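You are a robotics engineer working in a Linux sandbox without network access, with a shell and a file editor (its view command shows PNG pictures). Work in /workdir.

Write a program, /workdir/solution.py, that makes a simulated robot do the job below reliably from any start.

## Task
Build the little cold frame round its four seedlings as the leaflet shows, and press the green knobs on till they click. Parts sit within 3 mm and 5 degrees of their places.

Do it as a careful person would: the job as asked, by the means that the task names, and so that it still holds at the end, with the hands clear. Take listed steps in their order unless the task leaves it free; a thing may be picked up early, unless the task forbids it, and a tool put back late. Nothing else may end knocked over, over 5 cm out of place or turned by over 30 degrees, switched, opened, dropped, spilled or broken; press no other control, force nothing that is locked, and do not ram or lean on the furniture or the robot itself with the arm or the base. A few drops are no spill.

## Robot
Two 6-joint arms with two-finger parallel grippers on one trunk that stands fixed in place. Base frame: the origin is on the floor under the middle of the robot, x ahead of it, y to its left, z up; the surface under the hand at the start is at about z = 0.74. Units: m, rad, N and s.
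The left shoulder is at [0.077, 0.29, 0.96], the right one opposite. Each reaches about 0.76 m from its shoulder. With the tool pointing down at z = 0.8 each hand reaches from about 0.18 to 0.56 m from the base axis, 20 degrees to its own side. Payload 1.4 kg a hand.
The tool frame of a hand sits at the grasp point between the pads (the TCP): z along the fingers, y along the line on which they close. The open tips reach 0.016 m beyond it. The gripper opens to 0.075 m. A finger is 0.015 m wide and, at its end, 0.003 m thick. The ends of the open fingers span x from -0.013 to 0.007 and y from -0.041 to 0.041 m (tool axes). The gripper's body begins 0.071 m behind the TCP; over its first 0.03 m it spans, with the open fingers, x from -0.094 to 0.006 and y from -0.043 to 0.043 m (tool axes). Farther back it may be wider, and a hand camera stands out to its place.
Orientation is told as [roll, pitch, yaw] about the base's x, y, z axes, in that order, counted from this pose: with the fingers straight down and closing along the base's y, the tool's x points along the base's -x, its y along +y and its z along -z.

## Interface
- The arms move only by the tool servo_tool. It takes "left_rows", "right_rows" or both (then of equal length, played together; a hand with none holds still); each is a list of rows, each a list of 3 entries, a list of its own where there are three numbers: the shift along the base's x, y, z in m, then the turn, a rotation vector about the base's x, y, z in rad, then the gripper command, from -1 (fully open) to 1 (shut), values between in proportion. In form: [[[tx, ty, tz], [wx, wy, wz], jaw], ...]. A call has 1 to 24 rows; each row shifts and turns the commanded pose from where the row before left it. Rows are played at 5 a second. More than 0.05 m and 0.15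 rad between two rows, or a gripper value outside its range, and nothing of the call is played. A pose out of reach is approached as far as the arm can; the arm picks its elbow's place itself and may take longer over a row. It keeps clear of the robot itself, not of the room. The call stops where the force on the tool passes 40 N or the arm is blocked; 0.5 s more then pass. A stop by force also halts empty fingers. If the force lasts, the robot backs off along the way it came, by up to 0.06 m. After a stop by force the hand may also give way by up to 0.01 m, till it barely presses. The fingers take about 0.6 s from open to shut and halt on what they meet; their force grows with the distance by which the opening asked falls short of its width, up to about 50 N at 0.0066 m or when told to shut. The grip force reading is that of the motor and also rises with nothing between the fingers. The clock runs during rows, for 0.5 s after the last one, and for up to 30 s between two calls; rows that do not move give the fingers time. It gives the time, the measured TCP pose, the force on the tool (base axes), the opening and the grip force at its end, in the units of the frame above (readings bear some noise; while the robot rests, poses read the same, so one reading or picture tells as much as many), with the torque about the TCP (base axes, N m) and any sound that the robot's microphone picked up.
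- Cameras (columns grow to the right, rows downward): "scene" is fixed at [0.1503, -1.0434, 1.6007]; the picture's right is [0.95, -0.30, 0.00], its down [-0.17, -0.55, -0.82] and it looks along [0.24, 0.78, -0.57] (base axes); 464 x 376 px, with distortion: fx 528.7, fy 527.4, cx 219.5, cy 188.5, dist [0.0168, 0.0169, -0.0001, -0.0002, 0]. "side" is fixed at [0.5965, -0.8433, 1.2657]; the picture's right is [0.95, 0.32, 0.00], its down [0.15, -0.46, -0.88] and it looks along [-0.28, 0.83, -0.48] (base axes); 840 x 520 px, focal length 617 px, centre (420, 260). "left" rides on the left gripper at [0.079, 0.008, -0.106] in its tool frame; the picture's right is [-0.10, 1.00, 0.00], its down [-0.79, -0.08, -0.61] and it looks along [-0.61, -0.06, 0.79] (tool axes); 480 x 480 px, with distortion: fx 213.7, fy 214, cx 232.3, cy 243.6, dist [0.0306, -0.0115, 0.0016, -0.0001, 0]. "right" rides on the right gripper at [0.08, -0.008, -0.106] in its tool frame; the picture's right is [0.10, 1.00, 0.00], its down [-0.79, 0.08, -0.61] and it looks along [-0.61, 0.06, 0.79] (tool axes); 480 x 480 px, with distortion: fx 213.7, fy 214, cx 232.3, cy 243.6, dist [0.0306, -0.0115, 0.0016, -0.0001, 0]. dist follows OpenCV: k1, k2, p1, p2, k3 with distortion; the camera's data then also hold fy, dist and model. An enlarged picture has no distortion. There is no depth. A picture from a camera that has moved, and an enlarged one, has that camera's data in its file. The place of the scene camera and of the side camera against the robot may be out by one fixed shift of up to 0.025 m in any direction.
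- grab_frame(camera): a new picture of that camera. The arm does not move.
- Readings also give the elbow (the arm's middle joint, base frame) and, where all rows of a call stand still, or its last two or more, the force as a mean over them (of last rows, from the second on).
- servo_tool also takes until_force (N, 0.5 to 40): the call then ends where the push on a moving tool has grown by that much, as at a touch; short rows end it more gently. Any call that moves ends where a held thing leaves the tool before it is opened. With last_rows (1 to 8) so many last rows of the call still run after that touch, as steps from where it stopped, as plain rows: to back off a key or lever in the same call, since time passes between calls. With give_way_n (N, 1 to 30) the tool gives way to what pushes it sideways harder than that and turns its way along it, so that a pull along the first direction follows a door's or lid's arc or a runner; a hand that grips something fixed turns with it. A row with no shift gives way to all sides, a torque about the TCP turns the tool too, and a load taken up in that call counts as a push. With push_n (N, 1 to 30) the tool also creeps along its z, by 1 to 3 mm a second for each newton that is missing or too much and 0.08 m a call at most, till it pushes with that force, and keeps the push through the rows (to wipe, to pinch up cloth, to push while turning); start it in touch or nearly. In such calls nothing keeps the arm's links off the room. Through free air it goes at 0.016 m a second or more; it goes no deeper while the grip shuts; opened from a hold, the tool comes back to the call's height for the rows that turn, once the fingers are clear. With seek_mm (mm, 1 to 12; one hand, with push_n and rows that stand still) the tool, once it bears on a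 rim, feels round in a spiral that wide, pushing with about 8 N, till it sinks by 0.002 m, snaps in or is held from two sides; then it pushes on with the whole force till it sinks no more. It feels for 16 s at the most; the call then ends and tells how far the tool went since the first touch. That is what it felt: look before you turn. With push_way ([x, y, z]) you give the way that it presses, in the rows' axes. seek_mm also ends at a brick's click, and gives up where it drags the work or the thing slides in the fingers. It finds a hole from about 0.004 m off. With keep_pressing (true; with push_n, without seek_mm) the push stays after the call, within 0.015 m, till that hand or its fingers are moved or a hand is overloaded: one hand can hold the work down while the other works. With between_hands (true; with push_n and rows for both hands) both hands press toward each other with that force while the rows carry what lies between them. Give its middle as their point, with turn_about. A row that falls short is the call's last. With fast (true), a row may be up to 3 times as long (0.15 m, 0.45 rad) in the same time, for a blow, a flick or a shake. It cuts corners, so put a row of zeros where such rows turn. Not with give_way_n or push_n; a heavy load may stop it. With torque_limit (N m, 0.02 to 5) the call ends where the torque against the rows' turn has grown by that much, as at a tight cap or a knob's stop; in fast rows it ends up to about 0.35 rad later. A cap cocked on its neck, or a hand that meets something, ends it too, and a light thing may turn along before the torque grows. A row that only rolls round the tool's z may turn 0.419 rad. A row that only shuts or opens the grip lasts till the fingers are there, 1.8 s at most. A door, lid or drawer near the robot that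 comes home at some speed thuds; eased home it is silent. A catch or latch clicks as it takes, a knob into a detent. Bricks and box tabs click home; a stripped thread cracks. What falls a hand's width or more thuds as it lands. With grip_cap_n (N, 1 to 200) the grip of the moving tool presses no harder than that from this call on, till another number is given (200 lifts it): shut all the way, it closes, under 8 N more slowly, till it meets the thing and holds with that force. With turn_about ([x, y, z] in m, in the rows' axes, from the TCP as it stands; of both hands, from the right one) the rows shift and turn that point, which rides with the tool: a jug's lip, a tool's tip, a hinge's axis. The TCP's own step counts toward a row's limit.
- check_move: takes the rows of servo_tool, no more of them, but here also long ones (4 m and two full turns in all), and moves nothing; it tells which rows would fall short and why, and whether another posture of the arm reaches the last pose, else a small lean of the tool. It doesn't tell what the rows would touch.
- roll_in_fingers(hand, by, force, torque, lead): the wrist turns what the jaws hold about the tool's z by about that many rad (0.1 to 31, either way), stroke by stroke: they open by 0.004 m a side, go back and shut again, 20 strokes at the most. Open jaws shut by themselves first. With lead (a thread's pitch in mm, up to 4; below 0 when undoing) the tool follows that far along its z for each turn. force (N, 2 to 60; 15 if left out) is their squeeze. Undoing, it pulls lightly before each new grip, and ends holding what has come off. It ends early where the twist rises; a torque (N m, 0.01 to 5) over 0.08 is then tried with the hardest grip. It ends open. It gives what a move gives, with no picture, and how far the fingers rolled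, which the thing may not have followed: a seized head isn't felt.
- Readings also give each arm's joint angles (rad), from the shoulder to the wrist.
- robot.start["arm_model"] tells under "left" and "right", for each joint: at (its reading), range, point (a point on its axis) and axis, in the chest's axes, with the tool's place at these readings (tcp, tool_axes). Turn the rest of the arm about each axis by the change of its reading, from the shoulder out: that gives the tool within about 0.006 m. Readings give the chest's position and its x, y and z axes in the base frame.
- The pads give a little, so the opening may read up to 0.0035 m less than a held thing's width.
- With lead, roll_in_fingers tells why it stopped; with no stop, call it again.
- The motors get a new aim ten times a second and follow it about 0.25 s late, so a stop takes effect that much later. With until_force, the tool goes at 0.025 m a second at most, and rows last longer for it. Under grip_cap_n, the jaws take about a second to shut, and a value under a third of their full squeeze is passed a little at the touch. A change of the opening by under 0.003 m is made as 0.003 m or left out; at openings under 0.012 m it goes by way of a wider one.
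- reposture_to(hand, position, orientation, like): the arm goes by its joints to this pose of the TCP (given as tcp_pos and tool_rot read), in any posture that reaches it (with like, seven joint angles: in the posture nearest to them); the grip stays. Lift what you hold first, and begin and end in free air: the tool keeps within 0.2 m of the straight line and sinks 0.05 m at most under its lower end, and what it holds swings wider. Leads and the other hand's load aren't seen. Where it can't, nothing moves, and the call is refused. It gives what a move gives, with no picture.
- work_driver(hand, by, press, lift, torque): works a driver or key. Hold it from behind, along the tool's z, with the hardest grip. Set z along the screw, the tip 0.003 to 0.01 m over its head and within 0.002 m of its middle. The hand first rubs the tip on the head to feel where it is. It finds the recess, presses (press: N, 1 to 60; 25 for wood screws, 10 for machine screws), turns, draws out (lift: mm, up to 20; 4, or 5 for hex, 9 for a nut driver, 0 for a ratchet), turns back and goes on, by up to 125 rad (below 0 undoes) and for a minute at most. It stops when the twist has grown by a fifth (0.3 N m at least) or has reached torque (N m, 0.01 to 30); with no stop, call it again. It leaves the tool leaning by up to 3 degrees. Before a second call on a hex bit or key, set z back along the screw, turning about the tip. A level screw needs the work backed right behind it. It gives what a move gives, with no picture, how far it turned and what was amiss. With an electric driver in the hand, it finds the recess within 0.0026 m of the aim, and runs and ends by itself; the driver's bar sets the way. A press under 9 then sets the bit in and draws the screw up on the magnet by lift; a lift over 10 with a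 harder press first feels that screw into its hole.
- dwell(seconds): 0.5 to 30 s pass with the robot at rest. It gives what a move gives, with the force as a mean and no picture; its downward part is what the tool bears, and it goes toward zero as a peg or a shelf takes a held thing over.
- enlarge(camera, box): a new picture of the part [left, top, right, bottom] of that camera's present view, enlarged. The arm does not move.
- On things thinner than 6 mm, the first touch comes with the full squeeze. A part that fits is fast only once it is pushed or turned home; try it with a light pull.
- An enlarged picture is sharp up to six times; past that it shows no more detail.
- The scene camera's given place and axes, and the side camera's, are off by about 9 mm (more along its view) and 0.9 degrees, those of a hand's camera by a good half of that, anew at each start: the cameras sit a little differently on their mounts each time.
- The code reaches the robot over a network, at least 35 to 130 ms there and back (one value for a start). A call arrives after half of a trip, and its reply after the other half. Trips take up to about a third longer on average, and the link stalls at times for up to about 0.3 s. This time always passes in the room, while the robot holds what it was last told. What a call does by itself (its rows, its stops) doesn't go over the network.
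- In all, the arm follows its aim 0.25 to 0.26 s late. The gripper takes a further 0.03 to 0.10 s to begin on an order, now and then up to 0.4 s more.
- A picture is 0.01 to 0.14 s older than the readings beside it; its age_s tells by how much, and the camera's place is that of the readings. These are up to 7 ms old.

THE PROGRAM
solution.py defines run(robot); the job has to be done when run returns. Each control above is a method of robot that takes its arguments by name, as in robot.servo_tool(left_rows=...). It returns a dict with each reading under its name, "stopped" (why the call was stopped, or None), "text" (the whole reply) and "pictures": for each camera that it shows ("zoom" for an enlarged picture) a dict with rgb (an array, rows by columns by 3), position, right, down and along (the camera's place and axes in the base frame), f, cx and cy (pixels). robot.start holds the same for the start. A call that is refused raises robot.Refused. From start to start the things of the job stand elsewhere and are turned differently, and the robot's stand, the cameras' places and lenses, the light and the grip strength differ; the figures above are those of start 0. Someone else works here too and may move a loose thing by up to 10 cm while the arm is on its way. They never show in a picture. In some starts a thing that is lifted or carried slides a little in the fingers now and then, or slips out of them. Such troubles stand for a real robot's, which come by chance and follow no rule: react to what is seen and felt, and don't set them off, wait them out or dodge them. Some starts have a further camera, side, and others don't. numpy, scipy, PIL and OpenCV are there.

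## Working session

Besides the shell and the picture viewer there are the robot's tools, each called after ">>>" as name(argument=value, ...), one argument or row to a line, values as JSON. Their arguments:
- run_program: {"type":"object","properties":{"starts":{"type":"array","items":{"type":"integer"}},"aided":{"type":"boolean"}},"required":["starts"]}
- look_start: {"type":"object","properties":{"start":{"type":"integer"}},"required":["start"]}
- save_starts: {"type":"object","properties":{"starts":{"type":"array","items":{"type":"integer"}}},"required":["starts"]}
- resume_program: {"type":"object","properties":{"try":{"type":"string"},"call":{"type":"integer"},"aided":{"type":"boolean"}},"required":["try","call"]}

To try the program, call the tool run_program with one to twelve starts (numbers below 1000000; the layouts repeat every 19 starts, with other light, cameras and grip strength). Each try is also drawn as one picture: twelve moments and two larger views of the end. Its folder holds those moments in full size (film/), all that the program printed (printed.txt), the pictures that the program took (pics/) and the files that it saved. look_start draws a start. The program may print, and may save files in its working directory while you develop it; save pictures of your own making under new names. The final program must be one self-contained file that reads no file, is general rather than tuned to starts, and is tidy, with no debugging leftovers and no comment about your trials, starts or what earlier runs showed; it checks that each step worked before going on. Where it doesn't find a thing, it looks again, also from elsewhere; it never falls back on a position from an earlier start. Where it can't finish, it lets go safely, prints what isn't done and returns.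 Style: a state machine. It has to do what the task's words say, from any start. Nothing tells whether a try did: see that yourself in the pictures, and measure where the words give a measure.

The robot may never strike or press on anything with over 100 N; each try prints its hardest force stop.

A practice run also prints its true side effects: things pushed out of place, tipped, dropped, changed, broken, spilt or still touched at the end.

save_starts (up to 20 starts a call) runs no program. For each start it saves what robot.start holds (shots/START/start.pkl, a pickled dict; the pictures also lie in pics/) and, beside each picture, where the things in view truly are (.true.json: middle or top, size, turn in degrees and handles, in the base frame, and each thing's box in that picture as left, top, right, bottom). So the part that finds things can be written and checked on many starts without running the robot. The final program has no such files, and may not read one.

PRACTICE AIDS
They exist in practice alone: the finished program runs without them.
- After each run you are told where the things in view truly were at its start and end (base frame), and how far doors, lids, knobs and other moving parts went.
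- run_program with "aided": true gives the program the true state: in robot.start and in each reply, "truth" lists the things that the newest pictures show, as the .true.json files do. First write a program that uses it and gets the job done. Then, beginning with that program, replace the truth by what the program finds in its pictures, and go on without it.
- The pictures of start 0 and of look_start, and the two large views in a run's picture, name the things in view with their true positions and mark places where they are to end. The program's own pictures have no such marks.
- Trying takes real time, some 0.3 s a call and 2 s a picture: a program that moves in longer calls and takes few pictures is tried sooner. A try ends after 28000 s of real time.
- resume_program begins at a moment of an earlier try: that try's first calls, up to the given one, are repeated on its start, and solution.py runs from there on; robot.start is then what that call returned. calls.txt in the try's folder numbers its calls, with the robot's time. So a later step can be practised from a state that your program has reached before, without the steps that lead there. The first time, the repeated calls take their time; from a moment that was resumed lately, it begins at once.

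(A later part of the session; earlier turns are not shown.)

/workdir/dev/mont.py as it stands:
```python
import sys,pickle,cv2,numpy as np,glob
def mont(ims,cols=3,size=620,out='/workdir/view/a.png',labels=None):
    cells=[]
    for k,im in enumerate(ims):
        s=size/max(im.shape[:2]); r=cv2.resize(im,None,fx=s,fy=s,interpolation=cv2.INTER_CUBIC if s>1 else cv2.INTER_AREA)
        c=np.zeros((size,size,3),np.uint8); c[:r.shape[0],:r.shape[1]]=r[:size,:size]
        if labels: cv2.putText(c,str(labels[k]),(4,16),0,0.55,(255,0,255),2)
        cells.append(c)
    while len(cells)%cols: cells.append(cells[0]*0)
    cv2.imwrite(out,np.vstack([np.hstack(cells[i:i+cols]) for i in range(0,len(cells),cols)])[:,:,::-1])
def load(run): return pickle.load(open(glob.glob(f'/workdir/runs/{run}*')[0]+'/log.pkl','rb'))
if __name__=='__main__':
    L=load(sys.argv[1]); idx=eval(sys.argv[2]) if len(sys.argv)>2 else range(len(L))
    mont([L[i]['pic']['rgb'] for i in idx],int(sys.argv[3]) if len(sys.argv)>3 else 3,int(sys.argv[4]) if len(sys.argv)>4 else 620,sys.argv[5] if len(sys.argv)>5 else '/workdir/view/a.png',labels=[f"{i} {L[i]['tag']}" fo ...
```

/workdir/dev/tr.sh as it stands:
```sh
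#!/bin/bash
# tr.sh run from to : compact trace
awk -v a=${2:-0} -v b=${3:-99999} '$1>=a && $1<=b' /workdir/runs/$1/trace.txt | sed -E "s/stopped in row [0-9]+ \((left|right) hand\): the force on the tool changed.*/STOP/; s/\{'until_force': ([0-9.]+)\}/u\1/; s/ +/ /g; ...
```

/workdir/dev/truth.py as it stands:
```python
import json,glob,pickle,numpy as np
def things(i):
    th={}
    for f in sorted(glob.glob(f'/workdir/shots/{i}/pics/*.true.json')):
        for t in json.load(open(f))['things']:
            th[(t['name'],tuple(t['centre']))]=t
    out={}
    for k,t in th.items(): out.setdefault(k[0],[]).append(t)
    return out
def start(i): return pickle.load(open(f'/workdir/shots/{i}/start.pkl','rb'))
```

```bash
cd /workdir/src; cat f_plan.py
```

```text
from e_bench import *

# ----------------------------------------------------------------------------
# How each kind of part is held, where it goes, and which grasp suits a move.
# ----------------------------------------------------------------------------

class Handling:
    """How a kind of part is held and put in; given in millimetres, degrees and newtons.

    styles: (height on the part, offset along it, lean of the hand, depth toward the finger tips, cost).
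    Each style is tried from a number of bearings. entry: how far above its seat the part first meets it.
    """

    def __init__(self, kind, width, styles, bearings, lift, hover=0, entry=0, home=3.5, squeeze=200, floor=-100, posts=()):
        height, along, tilt, depth, costs = np.array(styles, float).T
        grasps = shift(along * MM, 0, height * MM) @ turn('y', -tilt * DEG) @ DOWN @ shift(2 * MM, 0, -depth * MM)
        sunk = floor * MM - carry(grasps, FINGER.skin)[..., 2].min(1)
        grasps = shift(z=sunk.clip(0, None)) @ grasps
        around = [Thing(kind, shift(z=1.0))] + [Thing('post', shift(x * MM, 0, 1.0)) for x in posts]
        free = clearance([Thing('palm', shift(z=1.0) @ grasps, shape=PALM)], around) > 6 * MM
        free &= clearance([Thing('finger', shift(z=1.0) @ grasps, shape=FINGER)], around[1:]) > 3 * MM
        self.grasps = turn('z', np.arange(bearings) * 2 * np.pi / bearings) @ grasps[free, None]
        self.costs = (costs + (abs(tilt - 15) / 35) ** 2)[free, None]
        self.width, self.lift, self.hover, self.entry, self.home = np.array([width, lift, hover, entry, home]) * MM
        self.squeeze = squeeze
        self.turns = range(0, bearings, max(1, round(SHAPES[kind].symmetry / (2 * np.pi) * bearings)))


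def styles(heights, offsets, tilts, depths, price=0.0):
    """Every combination; the first height, offset and depth are the best ones."""
    return [(h, a, t, d, 0.3 * (h != heights[0]) + price * abs(a) + 1.0 * (d != depths[0]))
            for h, a, t, d in itertools.product(heights, offsets, tilts, depths)]


TILTS = (-15, 0, 10, 20, 30, 40, 50, 60)
HANDLING = {
    'base': Handling('base', 21, styles([-6], [-42, 42], TILTS, [13]), 2, lift=40, floor=-8),
    'pot': Handling('pot', 46, styles([42], [0], TILTS[1:], [2]) + [(43, -short, 64, 11, 1 + short / 3) for short in (0, 4, 7, 10)], 24,
                    lift=60, hover=80, entry=WELL_DEPTH, squeeze=10),
    'post': Handling('post', 22, styles([76, 58], [0], TILTS, [0]), 4, lift=55, hover=60, entry=TENON),
    'short pane': Handling('short pane', 4, styles([82, 64], [0, -20, 20, 35], TILTS, [0], 0.015), 2,
                           lift=35, hover=125, entry=POST_HEIGHT, posts=(-65, 65)),
    'long pane': Handling('long pane', 4, styles([82, 64], [0, -25, 25, -50, 50], TILTS, [0], 0.015), 2,
                          lift=35, hover=125, entry=POST_HEIGHT, posts=(-95, 95)),
    'frame': Handling('frame', 26, styles([5], [0, -15], TILTS, [13], 0.03), 2, lift=40, hover=40, entry=PEG_TOP - POST_HEIGHT, floor=1.5),
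    'knob': Handling('knob', 22, styles([16], [0], TILTS[1:], [6]), 24, lift=70, hover=35, entry=11.5, home=5.5, floor=5),
    'lid': Handling('lid', 20, styles([25], [0], TILTS[1:], [3]), 24, lift=55, hover=40, entry=5.7, home=2.5, floor=8)}
HANDLING['frame'].grasps = turn('z', 90 * DEG) @ HANDLING['frame'].grasps


def seat_at(x, y, z, yaw=0):
    return shift(x * MM, y * MM, z * MM) @ turn('z', yaw * DEG)


# The leaflet's steps in their order, each with its seats on the base.
SEATS = {'pot': [seat_at(x, y, -WELL_DEPTH) for x, y in WELLS],
         'post': [seat_at(x, y, 0, 180 + 90 * k) for k, (x, y) in enumerate(CORNERS)],
         'short pane': [seat_at(x, 0, 0, 90) for x in (-95, 95)],
         'long pane': [seat_at(0, y, 0) for y in (-65, 65)],
         'frame': [seat_at(0, 0, POST_HEIGHT)],
         'knob': [seat_at(x, y, POST_HEIGHT + FRAME_HEIGHT) for x, y in CORNERS],
         'lid': [seat_at(x, 0, POST_HEIGHT + LEDGE) for x in (-44.5, 44.5)]}


def rate(arm, tools, rise, opening, obstacles=None, care=1.0):
    """What it costs to bring the hand straight down to each of the tool poses; infinite where it can't be done."""
    heights = shift(z=np.array([0, rise / 2, rise + 0.005]))
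    joints, slack = arm.posture(heights @ tools[..., None, :, :])
    slack = slack.min(-1)
    reached = slack > 0.03 * care
    costs = np.where(reached, 0.08 / slack.clip(0.01, None), np.inf)
    if obstacles is not None and reached.any():
        parts = arm.parts(joints[reached].reshape(-1, 6), opening)
        fingers, rest = [clearance(group, obstacles).reshape(-1, 3).min(1) for group in (parts[:2], parts[2:3] + parts[4:])]
        tight = ramp(fingers, 8 * MM, 0) + 2 * ramp(rest, 25 * MM, 0)
        costs[reached] += np.where((fingers > (3 * care - 2) * MM) & (rest > 5 * care * MM), tight, np.inf)
    return costs


class Seat(Node):
    """A place for a kind of part, on the table or in a holder.

    The part comes down from hover and first meets the holder at entry; both are heights above the seat.
    """

    def __init__(self, kind, offset, holder):
        super().__init__(offset, holder)
        handling, self.part = HANDLING[kind], None
        self.hover, self.entry = (handling.hover, handling.entry) if holder else (handling.lift, 0.0)
        if holder and holder.kind == 'pane rack':
            self.entry = (SLOT_TOP - SLOT_FLOOR) * MM


Move = collections.namedtuple('Move', 'arm thing grasp seat')
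PICK_GAP, RELEASE_GAP = 8 * MM, 3 * MM
RELAY, OUT_OF_REACH = 9.0, 40.0


def standing(pose):
    """The pose without the little lean that a part has in its holder."""
    return upright(pose, pose[2, 3]) if lean(pose) < 8 * DEG else pose


def pairing_costs(picks, places):
    """For each part and seat the cost of the best grasp for both, or of a relay between two grasps."""
    direct = (picks[..., None, :, :, :] + places).min((-1, -2, -3))
    apart = picks.min((-1, -2, -3)).clip(None, OUT_OF_REACH)[..., None] + places.min((-1, -2, -3)).clip(None, OUT_OF_REACH)
    return np.minimum(direct, apart + RELAY)


def cheapest_pairing(costs):
    """The least sum over the last two axes (parts and seats) when each part gets a seat of its own."""
    parts, seats = costs.shape[-2:]
    if parts > seats:
        return cheapest_pairing(np.swapaxes(costs, -1, -2))
    return np.min([costs[..., range(parts), order].sum(-1) for order in itertools.permutations(range(seats), parts)], axis=0)


class Planner(Bench):
    def __init__(self, robot):
        super().__init__(robot)
        self.seats, self.homes, self.failures, self.shifts = {}, {}, [], collections.Counter()

    def lay_out_seats(self):
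        self.seats = {kind: [Seat(kind, offset, self.base) for offset in offsets] for kind, offsets in SEATS.items()}

    def free_seats(self, kind):
        return [seat for seat in self.seats[kind] if seat.part is None]

    def loose(self, *kinds):
        return [thing for kind in kinds for thing in self.all(kind) if all(seat.part is not thing for seat in self.seats[kind])]

    def fixtures(self, without):
        return [thing for thing in self.things if thing is not without] + [STAND]

    def pick_costs(self, kind, poses, obstacles=None):
        """Costs by arm, style and bearing, on the last three axes."""
        handling = HANDLING[kind]
        tools = poses[..., None, None, :, :] @ handling.grasps
        costs = [rate(arm, tools, handling.lift, handling.width + 2 * PICK_GAP, obstacles) for arm in self.arms]
        return np.stack(costs, -3) + handling.costs

    def place_costs(self, kind, poses, hover, obstacles=None):
        """Costs by arm, style and bearing, with the part turned the best of the ways that look alike."""
        handling = HANDLING[kind]
        tools = poses[..., None, None, :, :] @ handling.grasps
        costs = np.stack([rate(arm, tools, hover, handling.width + 2 * RELEASE_GAP, obstacles) for arm in self.arms], -3)
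        return np.min([np.roll(costs, k, -1) for k in handling.turns], axis=0)

    def taken(self, seat, thing):
        return any(other is not thing and other.kind in SEATS and norm((other.pose - seat.pose)[:3, 3]) < 0.025 for other in self.things)

    def move_of(self, thing, seat, costs):
        arm, style, bearing = np.unravel_index(costs.argmin(), costs.shape)
        return Move(self.arms[arm], thing, HANDLING[thing.kind].grasps[style, bearing], seat)

    def distrust(self, thing):
        """Costs, by arm and style, of trying again with an arm and a lean of the hand that have failed with the thing."""
        tilts = lean(HANDLING[thing.kind].grasps)
        costs = np.zeros((2, *tilts.shape))
        for move in self.failures:
            costs[self.arms.index(move.arm)] += 1.5 * (move.thing is thing) * (abs(tilts - lean(move.grasp)) < 5 * DEG)
        return costs

    def stops(self, thing):
        """Places where the thing can be put down on its way."""
        holes = [(seat.offset, self.base) for seat in self.free_seats(thing.kind)]
        if thing.kind == 'post':
            holes += [(seat_at(0, y, BOARD), rack) for rack in self.all('post rack') for y in POST_HOLES]
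            holes = [(offset @ turn('z', k * 90 * DEG), holder) for offset, holder in holes for k in range(4)]
        elif 'pane' in thing.kind:
            holes += [(seat_at(0, y, SLOT_FLOOR), rack) for rack in self.all('pane rack') for y in PANE_SLOTS]
        else:
            x, y, yaw = grid(np.arange(0.27, 0.6, 0.03), np.arange(-0.36, 0.45, 0.03), (0, np.pi / 2)[:1 + bool(thing.shape.symmetry)]).T
            poses = shift(x, y, TABLE) @ turn('z', yaw)
            holes = [(pose, None) for pose in poses[clearance([Thing(thing.kind, poses)], self.fixtures(thing), table=False) > 0.03]]
        stops = [Seat(thing.kind, offset, holder) for offset, holder in holes]
        return [stop for stop in stops if not self.taken(stop, thing)]

    def plan_relay(self, thing, picks, places, coming=()):
        """A move to a stop from which the thing gets to a seat, also once the coming things stand in the way."""
        stops = self.stops(thing)
        if not stops:
            return None
        poses, hover = np.array([stop.pose for stop in stops]), stops[0].hover

        def legs(chosen, obstacles):
            first = picks + self.place_costs(thing.kind, poses[chosen], hover, obstacles)
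            second = self.pick_costs(thing.kind, poses[chosen], obstacles and [*obstacles, *coming]) + places
            return first, first.min((1, 2, 3)) + second.min((1, 2, 3))

        likely = np.argsort(legs(slice(None), None)[1])[:16]
        first, totals = legs(likely, self.fixtures(thing))
        best = totals.argmin()
        return self.move_of(thing, stops[likely[best]], first[best]) if np.isfinite(totals[best]) else None

    def plan_clearing(self):
        """A move that sets aside a knob or a lid that the walls would shut off."""
        steps = ('pot', 'post', 'short pane', 'long pane', 'frame')
        walls = [Thing(step, seat.pose) for step in steps for seat in self.seats[step]]
        for thing in self.loose('knob', 'lid'):
            if self.shifts[thing] or not self.free_seats('post'):
                continue
            obstacles, seats = self.fixtures(thing), self.seats[thing.kind]
            if self.pick_costs(thing.kind, thing.pose, [other for other in obstacles if other.kind not in steps] + walls).min() < 2.2:
                continue
            places = self.place_costs(thing.kind, np.array([seat.pose for seat in seats]), seats[0].hover)
            move = self.plan_relay(thing, self.pick_costs(thing.kind, thing.pose, obstacles), places.clip(None, RELAY).mean(0), walls)
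            if move:
                self.shifts[thing] += 1
                return move
        return None

    def plan_press(self, seat):
        """A move that takes hold of a knob on its peg."""
        costs = self.pick_costs('knob', standing(seat.part.pose), self.fixtures(seat.part))
        if not np.isfinite(costs.min()):
            raise Trouble('no grasp reaches the loose knob')
        return self.move_of(seat.part, seat, costs)

    def plan_move(self, kind):
        """The move that leaves the rest of the step easiest: near parts and hard seats go first, relays before all."""
        things, seats = self.loose(kind), self.free_seats(kind)
        staying = [other for other in self.fixtures(None) if other not in things]
        later = pairing_costs(self.pick_costs(kind, np.array([standing(thing.pose) for thing in things]), staying),
                              self.place_costs(kind, np.array([seat.pose for seat in seats]), seats[0].hover, staying))
        options = []
        for (i, thing), (j, seat) in itertools.product(enumerate(things), enumerate(seats)):
            if not self.taken(seat, thing):
                rest = np.delete(np.delete(later, i, 0), j, 1)
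                total = 0.7 * later[i, j] + (cheapest_pairing(rest) if rest.size else 0)
                options.append((total + 8 * thing.pose[0, 3] - 0.3 * later[:, j].min(), i, j))
        for _, i, j in sorted(options):
            obstacles = self.fixtures(things[i])
            picks = self.pick_costs(kind, standing(things[i].pose), obstacles) + self.distrust(things[i])
            places = self.place_costs(kind, seats[j].pose, seats[j].hover, obstacles)
            if (picks + places).min() < RELAY:
                return self.move_of(things[i], seats[j], picks + places)
            move = np.isfinite(picks.min() + places.min()) and self.plan_relay(things[i], picks, places)
            if move:
                return move
        raise Trouble(f'no grasp gets a {kind} to its place')

    def slides(self, thing):
        """Poses to which the base or the rack can be slid, not far from where it stood, and what each costs."""
        home = self.homes.setdefault(thing, thing.pose)
        places = np.vstack([[0, 0, 0], ring(0.015, 0, count=6), ring(0.03, 0), ring(0.043, 0)])
        poses = (shift(*places.T)[:, None] @ home @ turn('z', np.array([0, -9, 9, -17, 17, -25, 25]) * DEG)).reshape(-1, 4, 4)
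        poses = np.concatenate([thing.pose[None], poses])
        steps = step_between(thing.pose, poses)
        group = self.riders(thing)
        others = [other for other in self.things if other not in group]
        room = np.min([clearance([Thing(part.kind, stepped(thing.pose, share * steps) @ inverse(thing.pose) @ part.pose)
                                  for part in group], others, table=False) for share in (0.5, 1.0)], axis=0)
        costs = 2 + norm(steps[:, :3]) / 0.03 + norm(steps[:, 3:]) / 0.4 + 0.4 * (0.005 - room).clip(0, None) / MM
        costs += (0, 3, np.inf)[min(self.shifts[thing], 2)]
        costs[0] = 0
        return poses, costs

    def plan_slide(self, kind):
        """A move that slides the empty base or the pane rack, if that brings parts or seats into easy reach."""
        rack, = self.all('pane rack')
        base_is_empty = len(self.riders(self.base)) == 1
        if not base_is_empty and 'pane' not in kind:
            return None
        racks, efforts = self.slides(rack)
        bases, base_costs = self.slides(self.base) if base_is_empty else (self.base.pose[None], np.zeros(1))
        efforts = efforts + base_costs[:, None]
        for step in ('post', 'short pane', 'long pane', 'frame'):
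            things, seats = self.loose(step), self.free_seats(step)
            if things and seats:
                sources = [racks @ thing.offset if thing.parent is rack else thing.pose[None] for thing in things]
                picks = self.pick_costs(step, np.stack(np.broadcast_arrays(*sources), 1))
                places = self.place_costs(step, bases[:, None] @ [seat.offset for seat in seats], seats[0].hover)
                efforts = efforts + cheapest_pairing(np.array([pairing_costs(picks, place) for place in places]))
        to_base, to_rack = np.unravel_index(efforts.argmin(), efforts.shape)
        if base_is_empty and to_base:
            handles, goal = [self.base], bases[to_base] @ inverse(self.base.pose)
        elif 'pane' in kind and to_rack:
            handles, goal = self.riders(rack)[1:], racks[to_rack] @ inverse(rack.pose)
        else:
            return None
        costs = [self.pick_costs(handle.kind, standing(handle.pose), self.fixtures(handle))
                 + self.pick_costs(handle.kind, goal @ standing(handle.pose)) for handle in handles]
        best = int(np.argmin([cost.min() for cost in costs]))
        if not np.isfinite(costs[best].min()):
            return None
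        return self.move_of(handles[best], Node(goal @ standing(handles[best].pose)), costs[best])
```

```bash
cd /workdir/src; cat g_job.py; cat ../dev/suffix.py
```

```text
from f_plan import *

# ----------------------------------------------------------------------------
# The job, as a state machine: each state is a method that returns the next one.
# ----------------------------------------------------------------------------

SLIDE_DOUBT = spread(2, 2, yaw=0.7)
MARKS = ('base', 'post', 'frame', 'knob', 'post rack', 'pane rack')
SETBACKS = 10


class Lost(Trouble):
    """A thing is not where it should be."""

    def __init__(self, thing):
        super().__init__(f'the {thing.kind} is not where it should be')
        self.thing = thing


def is_flat(thing):
    return thing.kind not in ('pot', 'knob', 'lid')


def grip_doubt(thing, size=1.0):
    """How a held thing may lie otherwise between the pads."""
    sway = 0.2 if is_flat(thing) else size
    return spread(2 * size, 0.25, 2 * size, sway, 2 * size, sway, about=inverse(thing.offset))


def straighten(thing):
    """A flat thing lies flat between the pads: takes the rest out of its offset in the hand."""
    if is_flat(thing):
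        tool = inverse(thing.offset)
        axis = np.eye(3)[abs(tool[:3, 1]).argmax()]
        axis *= axis @ tool[:3, 1] / abs(axis @ tool[:3, 1])
        thing.offset = inverse(stepped(tool, [*-axis * (axis @ tool[:3, 3]), *np.cross(tool[:3, 1], axis)]))


def foot_misses(thing, goal):
    """For the corners of the thing's foot: the way from where they would be at the goal to where they are."""
    corners = np.vstack(thing.shape.solids)
    foot = corners[corners[:, 2] < corners[:, 2].min() + 1 * MM] * ((1, 1, 1) if thing.shape.symmetry else (0, 0, 1))
    return carry(thing.pose, foot) - carry(goal, foot)


def level_miss(thing, goal):
    return norm(foot_misses(thing, goal)[:, :2]).max()


def sits_on(thing, seat):
    """Whether the thing is in its seat, turned any of the ways that look alike."""
    off, symmetry = inverse(seat.pose) @ thing.pose, thing.shape.symmetry or 1e-6
    turned = (heading(off) + symmetry / 2) % symmetry - symmetry / 2
    return norm(off[:3, 3]) < 3 * MM and np.hypot(lean(off), turned) < 5 * DEG


def has_clicked(arm):
    return 'snap' in arm.heard or 'click' in arm.heard


class Job(Planner):
    def __init__(self, robot):
        super().__init__(robot)
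        self.move, self.origin, self.goal, self.anchor = None, None, None, None
        self.troubles, self.surveys, self.surveyed, self.unpressed = [], 0, False, []

    def run(self):
        state = self.wake
        while state:
            try:
                state = state()
            except Trouble as trouble:
                self.troubles.append(trouble)
                state = self.recover if len(self.troubles) <= SETBACKS else self.give_up

    # Before the building.

    def wake(self):
        """Calibrates each arm by looking at the base from many postures."""
        for arm in self.arms:
            self.park(arm)
        sightings, tips, misfits, self.base = [], {}, np.zeros(0), None
        for arm in self.arms:
            self.find_base(arm)
            for count, _ in enumerate(self.tour(arm, self.varied_postures(arm, 7 + len(self.troubles)))):
                if arm not in tips and (seen := self.sight_fingers(arm)) is not None:
                    tips[arm] = seen
                view = self.look(arm, self.base.corners(), 25)
                pose = self.sight_base(view)
                if pose is not None:
                    pose = pose @ turn('z', np.pi * (pose[:2, 0] @ self.base.pose[:2, 0] < 0))
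                    sightings.append((arm, arm.read_joints(), inverse(view.pose) @ pose))
                if sightings and (count == 1 or count >= 6):
                    misfits = self.calibrate(sightings, tips)
            self.park(arm)
        if len(tips) < 2 or (misfits < 6).sum() < 0.8 * max(14, len(misfits)):
            raise Trouble('the arms are not calibrated')
        self.things.append(self.base)
        self.lay_out_seats()
        return self.survey

    def half_table(self, arm):
        return grid(np.arange(0.24, 0.8, 0.04), np.arange(-0.1, 0.6, 0.04) * -arm.side, [TABLE])

    def find_base(self, arm):
        middle = grid(np.arange(0.3, 0.6, 0.04), np.arange(-0.15, 0.3, 0.04), [TABLE])
        for _ in self.tour(arm, self.cover(arm, middle, 3 + len(self.troubles))):
            pose = self.sight_base(self.look(arm))
            if pose is not None:
                self.base = self.base or Thing('base', upright(pose, TABLE + BOARD * MM))
                return
        raise Trouble('the base is not to be seen')

    def survey(self):
        """Finds whatever is not known yet, and the holders anew. Each survey looks from more places than the last."""
        self.surveys += 1
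        views = []
        for arm in self.arms:
            arm.opening = 0.0
            views += [self.look(arm) for _ in self.tour(arm, self.cover(arm, self.half_table(arm), min(3 + self.surveys, 7)))]
            self.park(arm)
        for holder in [self.base] + self.racks():
            self.find_again(holder, views)
        for kind in self.missing():
            self.spot(kind, views)
        if self.missing():
            raise Trouble(f'a {self.missing()[0]} is not to be seen')
        for rack in self.racks():
            if len(self.riders(rack)) > 1:
                self.check_rack(rack)
        self.surveyed = True
        return self.choose

    # One part after another.

    def choose(self):
        self.move = None
        if not self.surveyed:
            return self.survey
        if any('pop' in arm.heard for arm in self.arms):
            self.unpressed = [seat for seat in self.seats['knob'] if seat.part]
        for arm in self.arms:
            arm.heard = ''
        kind = next((kind for kind in self.seats if self.free_seats(kind)), None)
        if self.unpressed:
            self.move = self.plan_press(self.unpressed[0])
        elif kind:
            self.move = self.plan_slide(kind) or self.plan_clearing() or self.plan_move(kind)
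        return self.grasp if self.move else self.inspect

    def reach(self, arm, tool, rise):
        """Takes the hand to a height above the tool pose."""
        postures = arm.posture(shift(z=np.array([0, rise])) @ tool)[0]
        self.make_way(arm, postures)
        self.travel(arm, postures[1])

    def observe(self, arms, thing, freedom, holder, points):
        """Fits the thing, and the holder with what is fixed to it, to new views of the points. Gives the two matching shares."""
        views = [self.look(arm, points, 25) for arm in arms]
        marks = [other for other in self.things if holder and other.rides_on(holder) and other is not thing and other.kind in MARKS]
        freedoms = {holder: SLIDE_DOUBT} if holder else {}
        freedoms.update({arm.hand: HAND_DOUBT for arm in arms if marks or thing is not arm.held})
        known, holder_known = thing.offset, holder and holder.offset
        shares = fit({**freedoms, thing: freedom}, [thing] + marks, views, self.things)
        share, holder_share = shares[0], shares[1:].max(initial=0)
        if holder and max(share, holder_share) < FOUND:
            holder.offset = holder_known
        if share < FOUND:
            thing.offset = known
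        elif thing.kind == 'post' and thing.parent is holder and self.face_post(thing, views):
            raise Trouble('the grooves of a post face another way than they seemed to')
        return share, holder_share

    def sight(self, arms, thing, size=1.0):
        """Measures a thing that stands on the table or in its holder. Tells whether it is there."""
        return self.observe(arms, thing, size * holder_doubt(thing), thing.parent, thing.corners())[0] >= FOUND

    def grasp(self):
        arm, thing, grasp, seat = self.move
        handling = HANDLING[thing.kind]
        arm.opening = handling.width + 2 * PICK_GAP
        self.reach(arm, standing(thing.pose) @ grasp, handling.lift)
        eyes = [arm]
        if not self.sight(eyes, thing):
            eyes = [arm, self.other(arm)]
            self.watch(eyes[1], thing.corners(), 40 * DEG)
            if not self.sight(eyes, thing):
                raise Lost(thing)
        for _ in range(3):
            arm.bring(standing(thing.pose) @ grasp, until_force=12)
            self.sight(eyes, thing, 0.4)
            if norm((standing(thing.pose) @ grasp - arm.hand.pose)[:3, 3] * (1, 1, 0.7)) < 1.8 * MM:
                break
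        off = untwist(inverse(arm.hand.pose) @ thing.pose @ grasp)
        arm.grip(0.0, grip_cap_n=handling.squeeze)
        self.check_hold(arm, thing)
        if not isinstance(seat, Seat):
            return self.slide
        if seat in self.unpressed:
            self.anchor = arm.hand.pose
            return self.press
        self.origin = Seat(thing.kind, standing(thing.offset), thing.parent)
        thing.parent, thing.offset = arm.hand, twist(off * (1, 0, 1, 1, 1, 1)) @ inverse(grasp)
        arm.held = thing
        arm.rise(handling.lift)
        return self.carry

    def slide(self):
        arm, handle, _, goal = self.move
        holder, start = handle.parent or handle, standing(handle.pose)
        self.shifts[holder] += 1
        moves = stepped(start, np.linspace(0, 1, 9)[1:, None] * step_between(start, goal.pose)) @ inverse(start)
        arm.glide(step_between(arm.hand.pose, moves @ arm.hand.pose))
        holder.offset = moves[-2] @ holder.offset
        arm.grip(HANDLING[handle.kind].width + 2 * PICK_GAP)
        arm.rise(HANDLING[handle.kind].lift)
        if holder is not self.base:
            self.check_rack(holder)
        elif not self.sight([arm], holder, 1.5):
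            raise Lost(holder)
        return self.choose

    def holds(self, arm, thing):
        return abs(arm.read('width') + 1.5 * MM - HANDLING[thing.kind].width) < 3.5 * MM and arm.read('width') > 1.5 * MM

    def check_hold(self, arm, thing):
        if not self.holds(arm, thing):
            raise Lost(thing)

    def carry(self):
        arm, thing, _, seat = self.move
        handling = HANDLING[thing.kind]
        self.check_hold(arm, thing)
        straighten(thing)
        self.observe([arm], thing, grip_doubt(thing), None, thing.corners())
        goals = turn('z', np.array(handling.turns) * 2 * np.pi / handling.grasps.shape[1])
        tools = seat.pose @ goals @ inverse(thing.offset)
        costs = rate(arm, tools, seat.hover, handling.width + 2 * RELEASE_GAP, self.fixtures(thing), care=0.1)
        if not np.isfinite(costs.min()):
            raise Trouble(f'the {thing.kind} can not be brought to its place as it is held')
        self.goal = Node(goals[costs.argmin()], seat)
        self.reach(arm, tools[costs.argmin()], seat.hover)
        if seat.parent:
            self.watch(self.other(arm), self.scene_points(), 35 * DEG, (arm.hand.pose @ arm.mount)[:3, 3] - seat.pose[:3, 3])
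        return self.insert

    def scene_points(self):
        """Corners of a box around the seat and the part that hangs over it."""
        thing, seat = self.move.thing, self.move.seat
        corners = np.vstack(thing.shape.solids)
        half = np.maximum(abs(corners[:, :2]).max(0) + 0.012, 0.055 if thing.kind == 'knob' else 0.04)
        return carry(self.goal.pose, block(*half, (-0.01, seat.entry + min(corners[:, 2].max(), 0.05))))

    def measure(self, size=1.0):
        """Measures the part against its seat, with the cameras of both hands. Gives its matching share."""
        arm, thing, _, seat = self.move
        if arm.held:
            self.check_hold(arm, thing)
            straighten(thing)
        freedom = grip_doubt(thing, size) if arm.held else spread(1, 1, 1, 1, 1, 1 * bool(thing.shape.symmetry))
        points = np.vstack([self.scene_points(), thing.corners()])
        share, holder_share = self.observe(self.arms if seat.parent else [arm], thing, freedom, seat.parent, points)
        if seat.parent and holder_share < FOUND:
            raise Lost(seat.parent)
        return share

    def align(self, offset, tolerance):
        """Brings the held part to an offset from its seat."""
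        arm, thing, _, seat = self.move
        for attempt in range(7):
            goal = offset @ self.goal.pose
            poised = norm((thing.pose - goal)[:3, 2]) < 3 * DEG and abs((thing.pose - goal)[2, 3]) < 2 * MM
            if poised and level_miss(thing, goal) < tolerance * (1 + 0.1 * attempt):
                return
            arm.bring(goal @ inverse(thing.offset), until_force=10)
            self.measure(0.5)

    def height(self):
        """How far the part's foot is above its seat, at the highest."""
        return foot_misses(self.move.thing, self.goal.pose)[:, 2].max()

    def lower(self):
        """Lets the part down, at first only into the mouth of its seat. Tells whether it has gone all the way."""
        arm, thing, _, seat = self.move
        self.anchor = arm.hand.pose
        for level in (max(seat.entry - 7 * MM, -3 * MM), -3 * MM):
            if self.height() > max(level, 0) + 1 * MM:
                if arm.rise(level - self.height(), until_force=8) or self.height() > max(level, 0) + 4.5 * MM:
                    break
        self.measure(0.7)
        return self.height() < HANDLING[thing.kind].home and level_miss(thing, self.goal.pose) < 4 * MM

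    def insert(self):
        """Tries the seat till the part goes in, each time a little farther from where the cameras have it."""
        arm, thing, _, seat = self.move
        self.measure()
        if 'pane' in thing.kind:
            self.align(shift(z=seat.hover), 1.5 * MM)
        for attempt in range(9):
            aside = 0.3 * MM * max(attempt - 1, 0) * np.array([np.cos(2.4 * attempt), np.sin(2.4 * attempt)])
            self.align(shift(*aside, seat.entry + 3 * MM), 1.0 * MM if seat.parent and thing.kind != 'pot' else 1.4 * MM)
            if self.lower():
                return self.press if seat in self.seats['knob'] else self.release
            arm.rise(seat.entry + 5 * MM - self.height())
            self.measure()
        raise Trouble(f'the {thing.kind} does not go in')

    def press(self):
        """Pushes the knob down, harder and harder, till it clicks. One that has clicked before may stay silent."""
        arm, seat = self.move.arm, self.move.seat
        for force in (6, 11, 16, 20, 24, 27, 30, 33, 35, 35):
            if has_clicked(arm) or arm.bear(force, self.anchor):
                break
        for _ in range(5):
            if arm.load() > 3:
                arm.bear(1, self.anchor)
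        if seat in self.unpressed:
            self.unpressed.remove(seat)
        elif not has_clicked(arm):
            raise Trouble('the knob does not click')
        return self.release

    def release(self):
        arm, thing, _, seat = self.move
        arm.grip(HANDLING[thing.kind].width + 2 * RELEASE_GAP)
        arm.held = None
        thing.ride(seat.parent)
        arm.rise(min(seat.hover, 0.06))
        return self.choose if seat.part is thing else self.verify

    def verify(self):
        arm, thing, _, seat = self.move
        thing.offset = seat.offset @ self.goal.offset
        share = self.measure()
        if share < FOUND:
            self.watch(arm, self.scene_points(), 55 * DEG)
            share = self.measure()
        if share < FOUND:
            raise Lost(thing)
        if seat not in self.seats[thing.kind]:
            return self.choose
        if thing.kind == 'knob' and not has_clicked(arm):
            self.unpressed.append(seat)
        elif thing.kind != 'knob' and not sits_on(thing, seat):
            raise Trouble(f'the {thing.kind} is not in its place')
        seat.part = thing
        if thing.kind == 'frame':
            for upper in self.seats['knob'] + self.seats['lid']:
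                upper.offset, upper.parent = inverse(seat.offset) @ upper.offset, thing
        return self.choose

    # The end, and setbacks.

    def inspect(self):
        """Looks the finished cold frame over with both hands. A lid that has come out of its place is put in anew."""
        frame, = self.all('frame')
        points = np.vstack([frame.corners(), self.base.corners()])
        for arm in self.arms:
            self.watch(arm, points, 45 * DEG)
        for seat in self.seats['lid']:
            lid = seat.part
            share = self.observe(self.arms, lid, spread(2, 2, 2, 1, 1, 1), frame, frame.corners())[0]
            if share < FOUND or not sits_on(lid, seat):
                seat.part = None
                raise Lost(lid) if share < FOUND else Trouble('a lid is not in its place')
        return self.finish

    def recover(self):
        """Frees the hand, taking a held part back to where it came from, and has the table surveyed anew."""
        trouble, self.surveyed = self.troubles[-1], False
        if not self.seats:
            return self.wake
        if self.move:
            arm, thing, _, seat = self.move
            self.failures.append(self.move)
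            if arm.held and self.holds(arm, thing):
                arm.rise(np.clip(seat.pose[2, 3] + seat.hover - thing.pose[2, 3], 0, seat.hover))
                self.move, self.origin = self.move._replace(seat=self.origin), seat
                return self.carry
            if arm.held and norm((thing.pose - seat.pose)[:2, 3]) < 0.02:
                return self.release
            if arm.held:
                thing.parent, thing.offset = self.origin.parent, self.origin.offset
            self.let_go(arm, thing)
        if isinstance(trouble, Lost) and trouble.thing in self.loose('pot', 'frame', 'knob', 'lid'):
            self.things.remove(trouble.thing)
        return self.choose

    def let_go(self, arm, thing):
        handling = HANDLING[thing.kind]
        arm.grip(handling.width + 2 * PICK_GAP)
        arm.held = None
        arm.rise(np.clip(0.96 - arm.hand.pose[2, 3], 0, handling.lift))

    def give_up(self):
        """Lowers a held part till it rests, lets go and tells what is left to do."""
        if self.move:
            arm, thing = self.move[:2]
            if arm.held:
                arm.rise(TABLE - thing.corners()[:, 2].min(), until_force=6)
                thing.ride(None)
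            self.let_go(arm, thing)
        left = [f'{len(self.free_seats(kind))} x {kind}' for kind in self.seats if self.free_seats(kind)]
        left += ['a knob that may be loose'] * bool(self.unpressed)
        print(f'Stopped, since {self.troubles[-1]}. Not done: {", ".join(left) if self.seats else "all of it"}.')
        return self.finish

    def finish(self):
        for arm in self.arms:
            self.park(arm)
        return None


def run(robot):
    Job(robot).run()


# ---- development harness ----
import os, pickle, time, sys, builtins, traceback, json
np.set_printoptions(precision=2, suppress=True, linewidth=190)
DEV = dict(n=0, k=0, clock=0.0, out=None, fits=[], job=None)


def trace(*a):
    if DEV['out']:
        print('%4d %6.1f' % (DEV['n'], DEV['clock']), *a, file=DEV['out'], flush=True)


class Recorder:
    def __init__(self, robot):
        self.r, self.start, self.Refused = robot, robot.start, robot.Refused

    def __getattr__(self, name):
        def call(**kw):
            reply = getattr(self.r, name)(**kw)
            DEV['n'] += 1
            DEV['clock'] = reply.get('clock', DEV['clock'])
            if name != 'enlarge':
                h = 'left' if 'left_rows' in kw else 'right'
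                odd = [l for l in reply['text'].split('\n') if not l.startswith(('left', 'right', 'chest', 'clock', 'truth', 'stopped', 'heard'))] + [(k, reply[k]) for k in reply if not k.startswith(('left', 'right', 'chest', 'clock', 'truth', 'stopped', 'text', 'pictures'))]
                opts = {k: v for k, v in kw.items() if not k.endswith('rows')}
                if opts or reply['stopped'] or odd or DEV.get('all') or sys._getframe(3).f_code.co_name in ('grip', 'bear'):
                    trace('   ', h[0], len(kw.get(h + '_rows', [])), 'rows', opts, 'at', (np.array(reply[h + '_tcp_pos']) * 1000).round(1).tolist(), 'F', reply[h + '_wrist_force'],
                          'w %.1f' % (reply[h + '_width'] * 1000), 'g', reply[h + '_grasp_force'], (reply['stopped'] or '')[:75], odd or '')
            return reply
        return call


def overlay(view, things, others=(), scale=1):
    im = cv2.resize((view.rgb * (0.7 + 0.3 * view.clear[..., None])).astype(np.uint8), None, fx=scale, fy=scale, interpolation=cv2.INTER_CUBIC)
    for k, t in enumerate(things):
        e = visible_edges(t, view, [o for o in others if o.kind != t.kind or norm(o.pose[:3, 3] - t.pose[:3, 3]) > .012])
        if len(e):
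            for p in view.project(carry(t.pose, e[:, :3]))[0]:
                cv2.circle(im, tuple(np.clip((p + .5) * scale * 8 - 4, -1e5, 1e5).astype(int)), 5, (255, 0, 255) if k == 0 else (0, 90, 255), -1, cv2.LINE_AA, 3)
    return im


class Saver(pickle.Pickler):
    def persistent_id(self, o):
        if isinstance(o, Recorder): return ('robot',)
        if isinstance(o, Shape):
            for k, s in [*SHAPES.items(), ('finger', FINGER), ('palm', PALM), ('unseen', UNSEEN.shape), ('stand', STAND.shape)]:
                if s is o: return ('shape', k)
        if isinstance(o, type) and o.__name__ in globals() and globals()[o.__name__] is o: return ('class', o.__name__)
        if isinstance(o, np.ndarray) and o.ndim == 2 and o.shape[1] == 6 and len(o) > 3000: return ('none',)
        if isinstance(o, np.ndarray) and o.ndim >= 2 and o.shape[:2] == (480, 480) and o.dtype == np.float32 and o.ndim == 3: return ('none',)


class Loader(pickle.Unpickler):
    robot = None
    def persistent_load(self, p):
        if p[0] == 'robot': return self.robot
        if p[0] == 'shape': return {**SHAPES, 'finger': FINGER, 'palm': PALM, 'unseen': UNSEEN.shape, 'stand': STAND.shape}[p[1]]
        if p[0] == 'class': return globals()[p[1]]


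def load(path, robot=None):
    l = Loader(open(path, 'rb')); l.robot = robot
    return l.load()


def instrument():
    global fit
    plain = fit
    def logged(freedoms, things, views, others=(), **kw):
        who = sys._getframe(1).f_code.co_name
        if who == 'observe': who = sys._getframe(2).f_code.co_name
        quiet = who in ('sight_base', 'spot', 'sight_fingers')
        before = [n.offset for n in freedoms]
        if not quiet:
            DEV['k'] += 1
            with open('fits/%04d.pkl' % DEV['k'], 'wb') as f: Saver(f).dump((freedoms, things, views, list(others)))
        shares = plain(freedoms, things, views, others, **kw)
        if not quiet:
            moved = ['%s %.1f/%.1f' % (getattr(n, 'kind', 'hand')[:5], norm(untwist(inverse(b) @ n.offset)[:3]) * 1000, norm(untwist(inverse(b) @ n.offset)[3:]) / DEG) for n, b in zip(freedoms, before)]
            trace('  fit', DEV['k'], who, things[0].kind, shares, *moved)
            cv2.imwrite('fits/%04d.jpg' % DEV['k'], np.hstack([overlay(v, things, others) for v in views[:3]])[..., ::-1])
        return shares
    fit = logged
    def wrap(name):
        method = getattr(Job, name)
        def state(self):
            m = self.move
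            trace('STATE', name, *([m.arm.name, m.thing.kind, m.thing.pose[:3, 3] * 1000, 'to', (m.seat.pose[:3, 3] * 1000).round(), 'tilt %.0f' % (180 - lean(m.grasp) / DEG)] if name == 'grasp' else []))
            with open('snaps/%d.pkl' % DEV['n'], 'wb') as f: Saver(f).dump((name, DEV['n'], self))
            if name == 'choose' and self.seats and any(k in STOP_AFTER and not self.free_seats(k) for k in self.seats): return None
            try: return method(self)
            except Trouble as t:
                trace('TROUBLE', t); print(DEV['n'], name, 'trouble:', t); raise
        state.__name__ = name
        setattr(Job, name, state)
    for name in STATES:
        if hasattr(Job, name): wrap(name)
    def after(name, note):
        method = getattr(Job, name)
        def noted(self, *a, **k):
            r = method(self, *a, **k); note(self, r, *a); return r
        setattr(Job, name, noted)
    def note_measure(self, r, *a):
        t = self.move.thing; e = step_between(self.goal.pose, t.pose)
        trace('      off', e[:3] * 1000, e[3:] / DEG, 'miss %.1f' % (level_miss(t, self.goal.pose) * 1000))
    after('measure', note_measure)
    glide = Arm.glide
    def noted_glide(self, steps, **k):
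        a = self.frames(self.joints)[3]; r = glide(self, steps, **k)
        with open('glides.txt', 'a') as f: print(DEV['n'], self.side, int(bool(r)), *np.round(np.array(steps)[-1] * 1000, 2), *np.round(step_between(a, self.frames(self.joints)[3]) * 1000, 2), file=f)
        return r
    Arm.glide = noted_glide
    spot = Job.spot
    def noted_spot(self, kind, views, *a, **k):
        if kind == 'leaflet' and not os.path.exists('survey.pkl'):
            with open('survey.pkl', 'wb') as f: Saver(f).dump((self.base, views))
        return spot(self, kind, views, *a, **k)
    Job.spot = noted_spot
    after('calibrate', lambda self, r, *a: trace('  calibrate', r.round(1)))
    after('spot', lambda self, r, kind, *a: trace('  spot', kind, [(t.pose[:2, 3] * 1000).round().tolist() for t in self.all(kind)]))


STATES = 'wake survey choose grasp slide carry insert press release verify recover relocate inspect give_up finish'.split()
STOP_AFTER, RESUME, AT = [], None, None


def run(robot):
    os.makedirs('fits', exist_ok=True); os.makedirs('snaps', exist_ok=True)
    DEV['out'] = open('trace.txt', 'w'); t0 = time.time()
    instrument()
    robot = Recorder(robot)
    if RESUME:
        name, DEV['n'], job = load(RESUME, robot)
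        for arm in job.arms:
            errors, arm.errors = arm.errors, 0 * arm.errors
            arm.postures = arm.sample_postures(); arm.errors = errors
        for k, v in dict(origin=None, anchor=None, troubles=[], surveys=1, surveyed=True, unpressed=[], failures=[], shifts=collections.Counter(), grooves=collections.defaultdict(float)).items():
            job.__dict__.setdefault(k, v)
        for a in job.arms: a.__dict__.setdefault('heard', '')
        job.wake = getattr(job, AT or name)
    else:
        job = Job(robot)
    DEV['job'] = job
    try:
        job.run()
    except Exception:
        traceback.print_exc(file=sys.stdout, limit=-4)
    print('done', {k: sum(s.part is not None for s in v) for k, v in job.seats.items()}, 'real %.0f cpu %.0f' % (time.time() - t0, time.process_time()))
```

```bash
cd /workdir/runs; ls | tr '\n' ' '; echo; grep -l "left the tool" */trace.txt */calls.txt 2>/dev/null; echo; for d in 021_start*; do echo $d $(grep -c TROUBLE $d/trace.txt); done; ls 021_start19; cat ../dev/a3.py ../dev/util.py ../dev/ed.py
```

```text
002_start5 003_start5 005_start2 006_start6 006_start7 007_start2 008_start0 008_start1 008_start3 009_start13 009_start15 009_start4 009_start9 010_start0 010_start2 011_start2 011_start7 012_start2 013_start2 014_start0 014_start2 014_start4 014_start7 015_start0 015_start2 015_start4 015_start7 016_start0 017_start1 017_start10 017_start11 017_start12 017_start13 017_start14 017_start15 017_start3 017_start5 017_start6 017_start8 017_start9 018_start10 019_start10 020_start10 021_start16 021_start17 021_start18 021_start19 021_start20 021_start21 021_start22 021_start23 021_start24 021_start25 021_start26 021_start27 
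021_start19/trace.txt
021_start24/trace.txt

021_start16 1
021_start17 11
021_start18 11
021_start19 11
021_start20 0
021_start21 0
021_start22 0
021_start23 11
021_start24 11
021_start25 1
021_start26 11
021_start27 0
calls.txt
film
film.png
fits
glides.txt
pics
printed.txt
snaps
solution.py
survey.pkl
trace.txt
from util import *
import sys
# offline plan of the whole job from the survey of a real run
for run in sys.argv[1:]:
    fs=sorted(glob.glob(f'/workdir/runs/{run}/snaps/*.pkl'),key=lambda p:int(os.path.basename(p)[:-4]))
    name,n,b=load(fs[2]); fresh=Job(type('R',(),dict(start=truth.start(0))))
    for k,v in vars(fresh).items(): b.__dict__.setdefault(k,v)
    b.lay_out_seats(); out=[]; t0=time.time(); last=None
    for _ in range(40):
        kind=next((k for k in b.seats if b.free_seats(k)),None)
        if not kind: break
        if kind!=last: out.append('|'+kind[:4]); last=kind
        try:
            m=b.plan_slide(kind)
            if m:
                t=m.thing.parent or m.thing; D=m.seat.pose@inverse(standing(m.thing.pose)); st=step_between(t.pose,D@t.pose); b.shifts[t]+=1
                out.append('[%s %.0f %.0f %.0f]'%(t.kind[:4],st[0]*1e3,st[1]*1e3,st[5]/DEG)); t.offset=stepped(t.pose,st*.87); continue
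            m=b.plan_clearing() or b.plan_move(kind)
        except Trouble as e: out.append('FAIL'); break
        H=HANDLING[m.thing.kind]; tool=standing(m.thing.pose)@m.grasp
        c=rate(m.arm,tool[None],H.lift,H.width+.016,b.fixtures(m.thing))[0]
        angles=np.array(H.turns)*2*np.pi/H.grasps.shape[1]; cs=rate(m.arm,m.seat.pose@turn('z',angles)@m.grasp,m.seat.hover,H.width+.006,b.fixtures(m.thing))
        final=m.seat in b.seats[kind]
        out.append('%s%s%.0f%s'%('' if final else 'RELAY' if m.thing.kind==kind else 'CLEAR',m.arm.name[0],180-lean(tool)/DEG,':%.1f/%.1f'%(c,cs.min()) if max(c,cs.min())>2 else ''))
        m.thing.parent,m.thing.offset=m.seat.parent,m.seat.offset
        if final: m.seat.part=m.thing
    print(run[4:],' '.join(out),'%.0fs'%(time.time()-t0),flush=True)
import sys,time,glob,pickle; sys.path.insert(0,'/workdir/src')
import importlib,os
_last=sorted(glob.glob('/workdir/src/[a-z]_*.py'))[-1]
globals().update({k:v for k,v in vars(importlib.import_module(os.path.basename(_last)[:-3])).items() if not k.startswith('__')})
from mont import mont
import truth
exec(open('/workdir/dev/suffix.py').read())
def log(run):
    f=open(glob.glob(f'/workdir/runs/{run}')[0]+'/log.pkl','rb'); L=[]
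    while True:
        try: L.append(pickle.load(f))
        except EOFError: return L
def data(run): return pickle.load(open(glob.glob(f'/workdir/runs/{run}')[0]+'/data.pkl','rb'))
def loadfit(run,k):
    fr,th,vs,ot=load(f'/workdir/runs/{run}/fits/{k:04d}.pkl')
    for v in vs: v.rgb=v.picture['rgb'].astype(np.float32)
    return fr,th,vs,ot
def crop(view,points,size=620,things=(),others=(),pad=8):
    p=view.project(np.array(points))[0]; c=(p.min(0)+p.max(0))/2; h=np.ptp(p,axis=0).max()/2+pad; s=size/(2*h)
    M=np.array([[s,0,(h-c[0])*s],[0,s,(h-c[1])*s]]); im=cv2.warpAffine(view.picture['rgb'],M,(size,size),flags=cv2.INTER_CUBIC)
    for k,t in enumerate(things):
        e=visible_edges(t,view,others)
        for q in view.project(carry(t.pose,e[:,:3]))[0]:
            cv2.circle(im,tuple(np.clip((M@np.r_[q,1])*8,-1e5,1e5).astype(int)),8,(255,0,255) if k==0 else (0,90,255),-1,cv2.LINE_AA,3)
    return im
def rectify(view,pose,xr,zr,y=0,res=8):
    X,Z=np.meshgrid(np.arange(xr[0],xr[1],1/res),np.arange(zr[1],zr[0],-1/res))
    p=view.project(carry(pose,np.stack([X,0*X+y,Z],-1).reshape(-1,3)*MM))[0].reshape(X.shape+(2,)).astype(np.float32)
    im=cv2.remap(view.picture['rgb'],p,None,cv2.INTER_CUBIC)
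    for x in range(int(xr[0])//10*10,int(xr[1]),10): cv2.line(im,(int((x-xr[0])*res),0),(int((x-xr[0])*res),14),(255,0,0)); cv2.putText(im,str(x),(int((x-xr[0])*res),26),0,.4,(255,0,0))
    for z in range(int(zr[0])//10*10,int(zr[1]),10): cv2.line(im,(0,int((zr[1]-z)*res)),(14,int((zr[1]-z)*res)),(255,0,0)); cv2.putText(im,str(z),(14,int((zr[1]-z)*res)),0,.4,(255,0,0))
    return im
def sub(p,a,b):
    p='/workdir/src/'+[f for f in __import__('os').listdir('/workdir/src') if f.startswith(p+'_')][0] if len(p)==1 else p
    s=open(p).read(); assert a in s,(p,a); open(p,'w').write(s.replace(a,b))
def cut(p,a,b,new):
    p='/workdir/src/'+[f for f in __import__('os').listdir('/workdir/src') if f.startswith(p+'_')][0] if len(p)==1 else p
    s=open(p).read(); i=s.index(a); j=s.index(b,i+1) if b else len(s); open(p,'w').write(s[:i]+new+s[j:])
```

```bash
cd /workdir/runs; W=170 bash ../dev/tr.sh 021_start19 80 104; W=170 bash ../dev/tr.sh 021_start24 58 74; sed -n 90,100p 021_start19/calls.txt | cut -c1-400
```

```text
80 r 1 rows u10 at [298.3, 40.5, 771.5] F [0.3, 0.2, 0.2] w 20.0 g 49.9 
81 fit 22 measure knob [0.59] knob 1.1/0.6
81 off [-0.12 1.39 2.05] [0.19 0.63 0.28] miss 1.4
82 r 1 rows u8 at [298.6, 39.8, 767.6] F [-0.3, -1.5, 3.4] w 20.0 g 50.0 
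83 fit 23 measure knob [0.71] knob 0.2/0.9
83 off [ 0.8 1.2 -1.59] [-0.52 0.88 0.16] miss 1.4
83 STATE release
84 r 1 rows {} at [298.8, 40.7, 767.1] F [-1.1, -2.0, 1.2] w 28.0 g 0.1 
85 STATE verify
86 fit 24 measure knob [0.81] hand 1.0/0.1 knob 0.9/0.4
86 off [ 0.41 0.38 -0.68] [-0.31 0.21 0. ] miss 0.6
86 STATE choose
86 STATE grasp right pot [ 356.41 -389.77 740. ] to [468. 25. 752.] tilt 20
88 fit 25 sight pot [0.76] hand 1.0/0.4 pot 2.6/0.2
89 r 4 rows u12 at [362.5, -388.0, 784.9] F [-1.6, 0.3, 0.9] w 62.0 g 0.2 
90 r 1 rows u12 at [363.1, -388.7, 785.1] F [0.4, -0.1, 0.9] w 62.0 g 0.1 
91 r 1 rows u12 at [363.7, -388.8, 785.5] F [-1.3, -0.2, -0.4] w 62.0 g 0.2 
92 fit 26 sight pot [0.82] hand 1.6/0.2 pot 0.4/0.0
93 r 1 rows {'grip_cap_n': 10} at [364.0, -388.5, 785.5] F [0.1, -0.7, 0.4] w 44.0 g 13.4 
94 STATE carry
95 fit 27 carry pot [0.76] pot 1.8/1.6
96 r 14 rows {} at [504.5, -336.0, 920.0] F [-2.5, -0.1, -0.7] w 29.5 g 0.1 stopped in row 5 (right hand): the held thing left the tool; the commanded 
96 TROUBLE the right arm was stopped on its way: stopped in row 5 (right hand): the held thing left the tool; the commanded pose is now the measured one
96 STATE recover
97 r 1 rows {} at [504.5, -335.9, 920.0] F [-0.4, 0.0, -0.5] w 61.5 g 0.0 
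98 STATE choose
98 STATE survey
58 fit 1 find_again base [0.61] base 0.9/0.2
58 fit 2 find_again base [0.62] base 1.0/0.5
58 fit 3 find_again base [0.26] base 16.1/0.6
58 fit 4 find_again base [0.24] base 12.7/0.3
58 spot leaflet [[667.0, -65.0]]
58 spot frame [[305.0, 226.0]]
58 spot post rack [[528.0, -268.0]]
58 spot pane rack [[517.0, 236.0]]
58 spot lid [[424.0, -246.0], [297.0, -225.0]]
58 spot pot [[265.0, -122.0], [306.0, -465.0], [557.0, -80.0], [549.0, -484.0]]
58 spot knob [[247.0, -19.0], [293.0, -50.0], [445.0, 116.0], [595.0, -20.0]]
60 fit 5 check_rack post rack [0.77] post 10.1/0.3
60 fit 6 check_rack post rack [0.77] post 0.1/0.0
60 fit 7 check_rack post [0.82] post 0.6/0.7
60 fit 8 check_rack post [0.62] post 0.2/0.8
60 fit 9 check_rack post [0.9] post 0.1/0.9
60 fit 10 check_rack post [0.82] post 0.6/0.8
62 fit 11 check_rack pane rack [0.53] pane 17.7/0.6
62 fit 12 check_rack pane rack [0.54] pane 0.0/0.0
62 fit 13 check_rack short pane [0.55] short 0.2/1.6
62 fit 14 check_rack short pane [0.59] short 0.1/1.7
62 fit 15 check_rack long pane [0.64] long 0.5/1.9
62 fit 16 check_rack long pane [0.52] long 0.6/2.1
62 STATE choose
62 STATE grasp right knob [293.26 -49.52 740. ] to [ 420. -360. 740.] tilt 0
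64 fit 17 sight knob [0.77] hand 2.7/0.5 knob 3.7/0.2
65 r 4 rows u12 at [304.2, -33.7, 764.9] F [-0.3, 1.7, 1.1] w 38.1 g 0.0 
66 r 1 rows u12 at [303.5, -34.1, 764.5] F [0.1, 0.7, -0.6] w 38.1 g 0.1 
67 fit 18 sight knob [0.49] hand 2.1/0.4 knob 0.5/0.0
68 r 1 rows {'grip_cap_n': 200} at [303.4, -34.0, 764.4] F [-0.6, 0.1, 0.6] w 19.9 g 58.5 
69 r 3 rows {} at [303.1, -35.6, 831.0] F [0.0, -0.3, -0.8] w 0.0 g 44.6 stopped in row 3 (right hand): the held thing left the tool; the commanded 
69 STATE carry
69 TROUBLE the knob is not where it should be
69 STATE recover
70 r 1 rows {} at [303.2, -35.6, 830.7] F [0.8, -0.1, 0.5] w 38.1 g 0.2 
71 STATE choose
71 STATE survey
90 126.1 s servo_tool
91 126.9 s servo_tool
92 126.9 s enlarge
93 128.9 s servo_tool
94 130.0 s servo_tool
95 130.1 s enlarge
96 131.8 s servo_tool
97 132.9 s servo_tool
98 133.9 s servo_tool
99 135.9 s servo_tool
100 136.0 s enlarge
```

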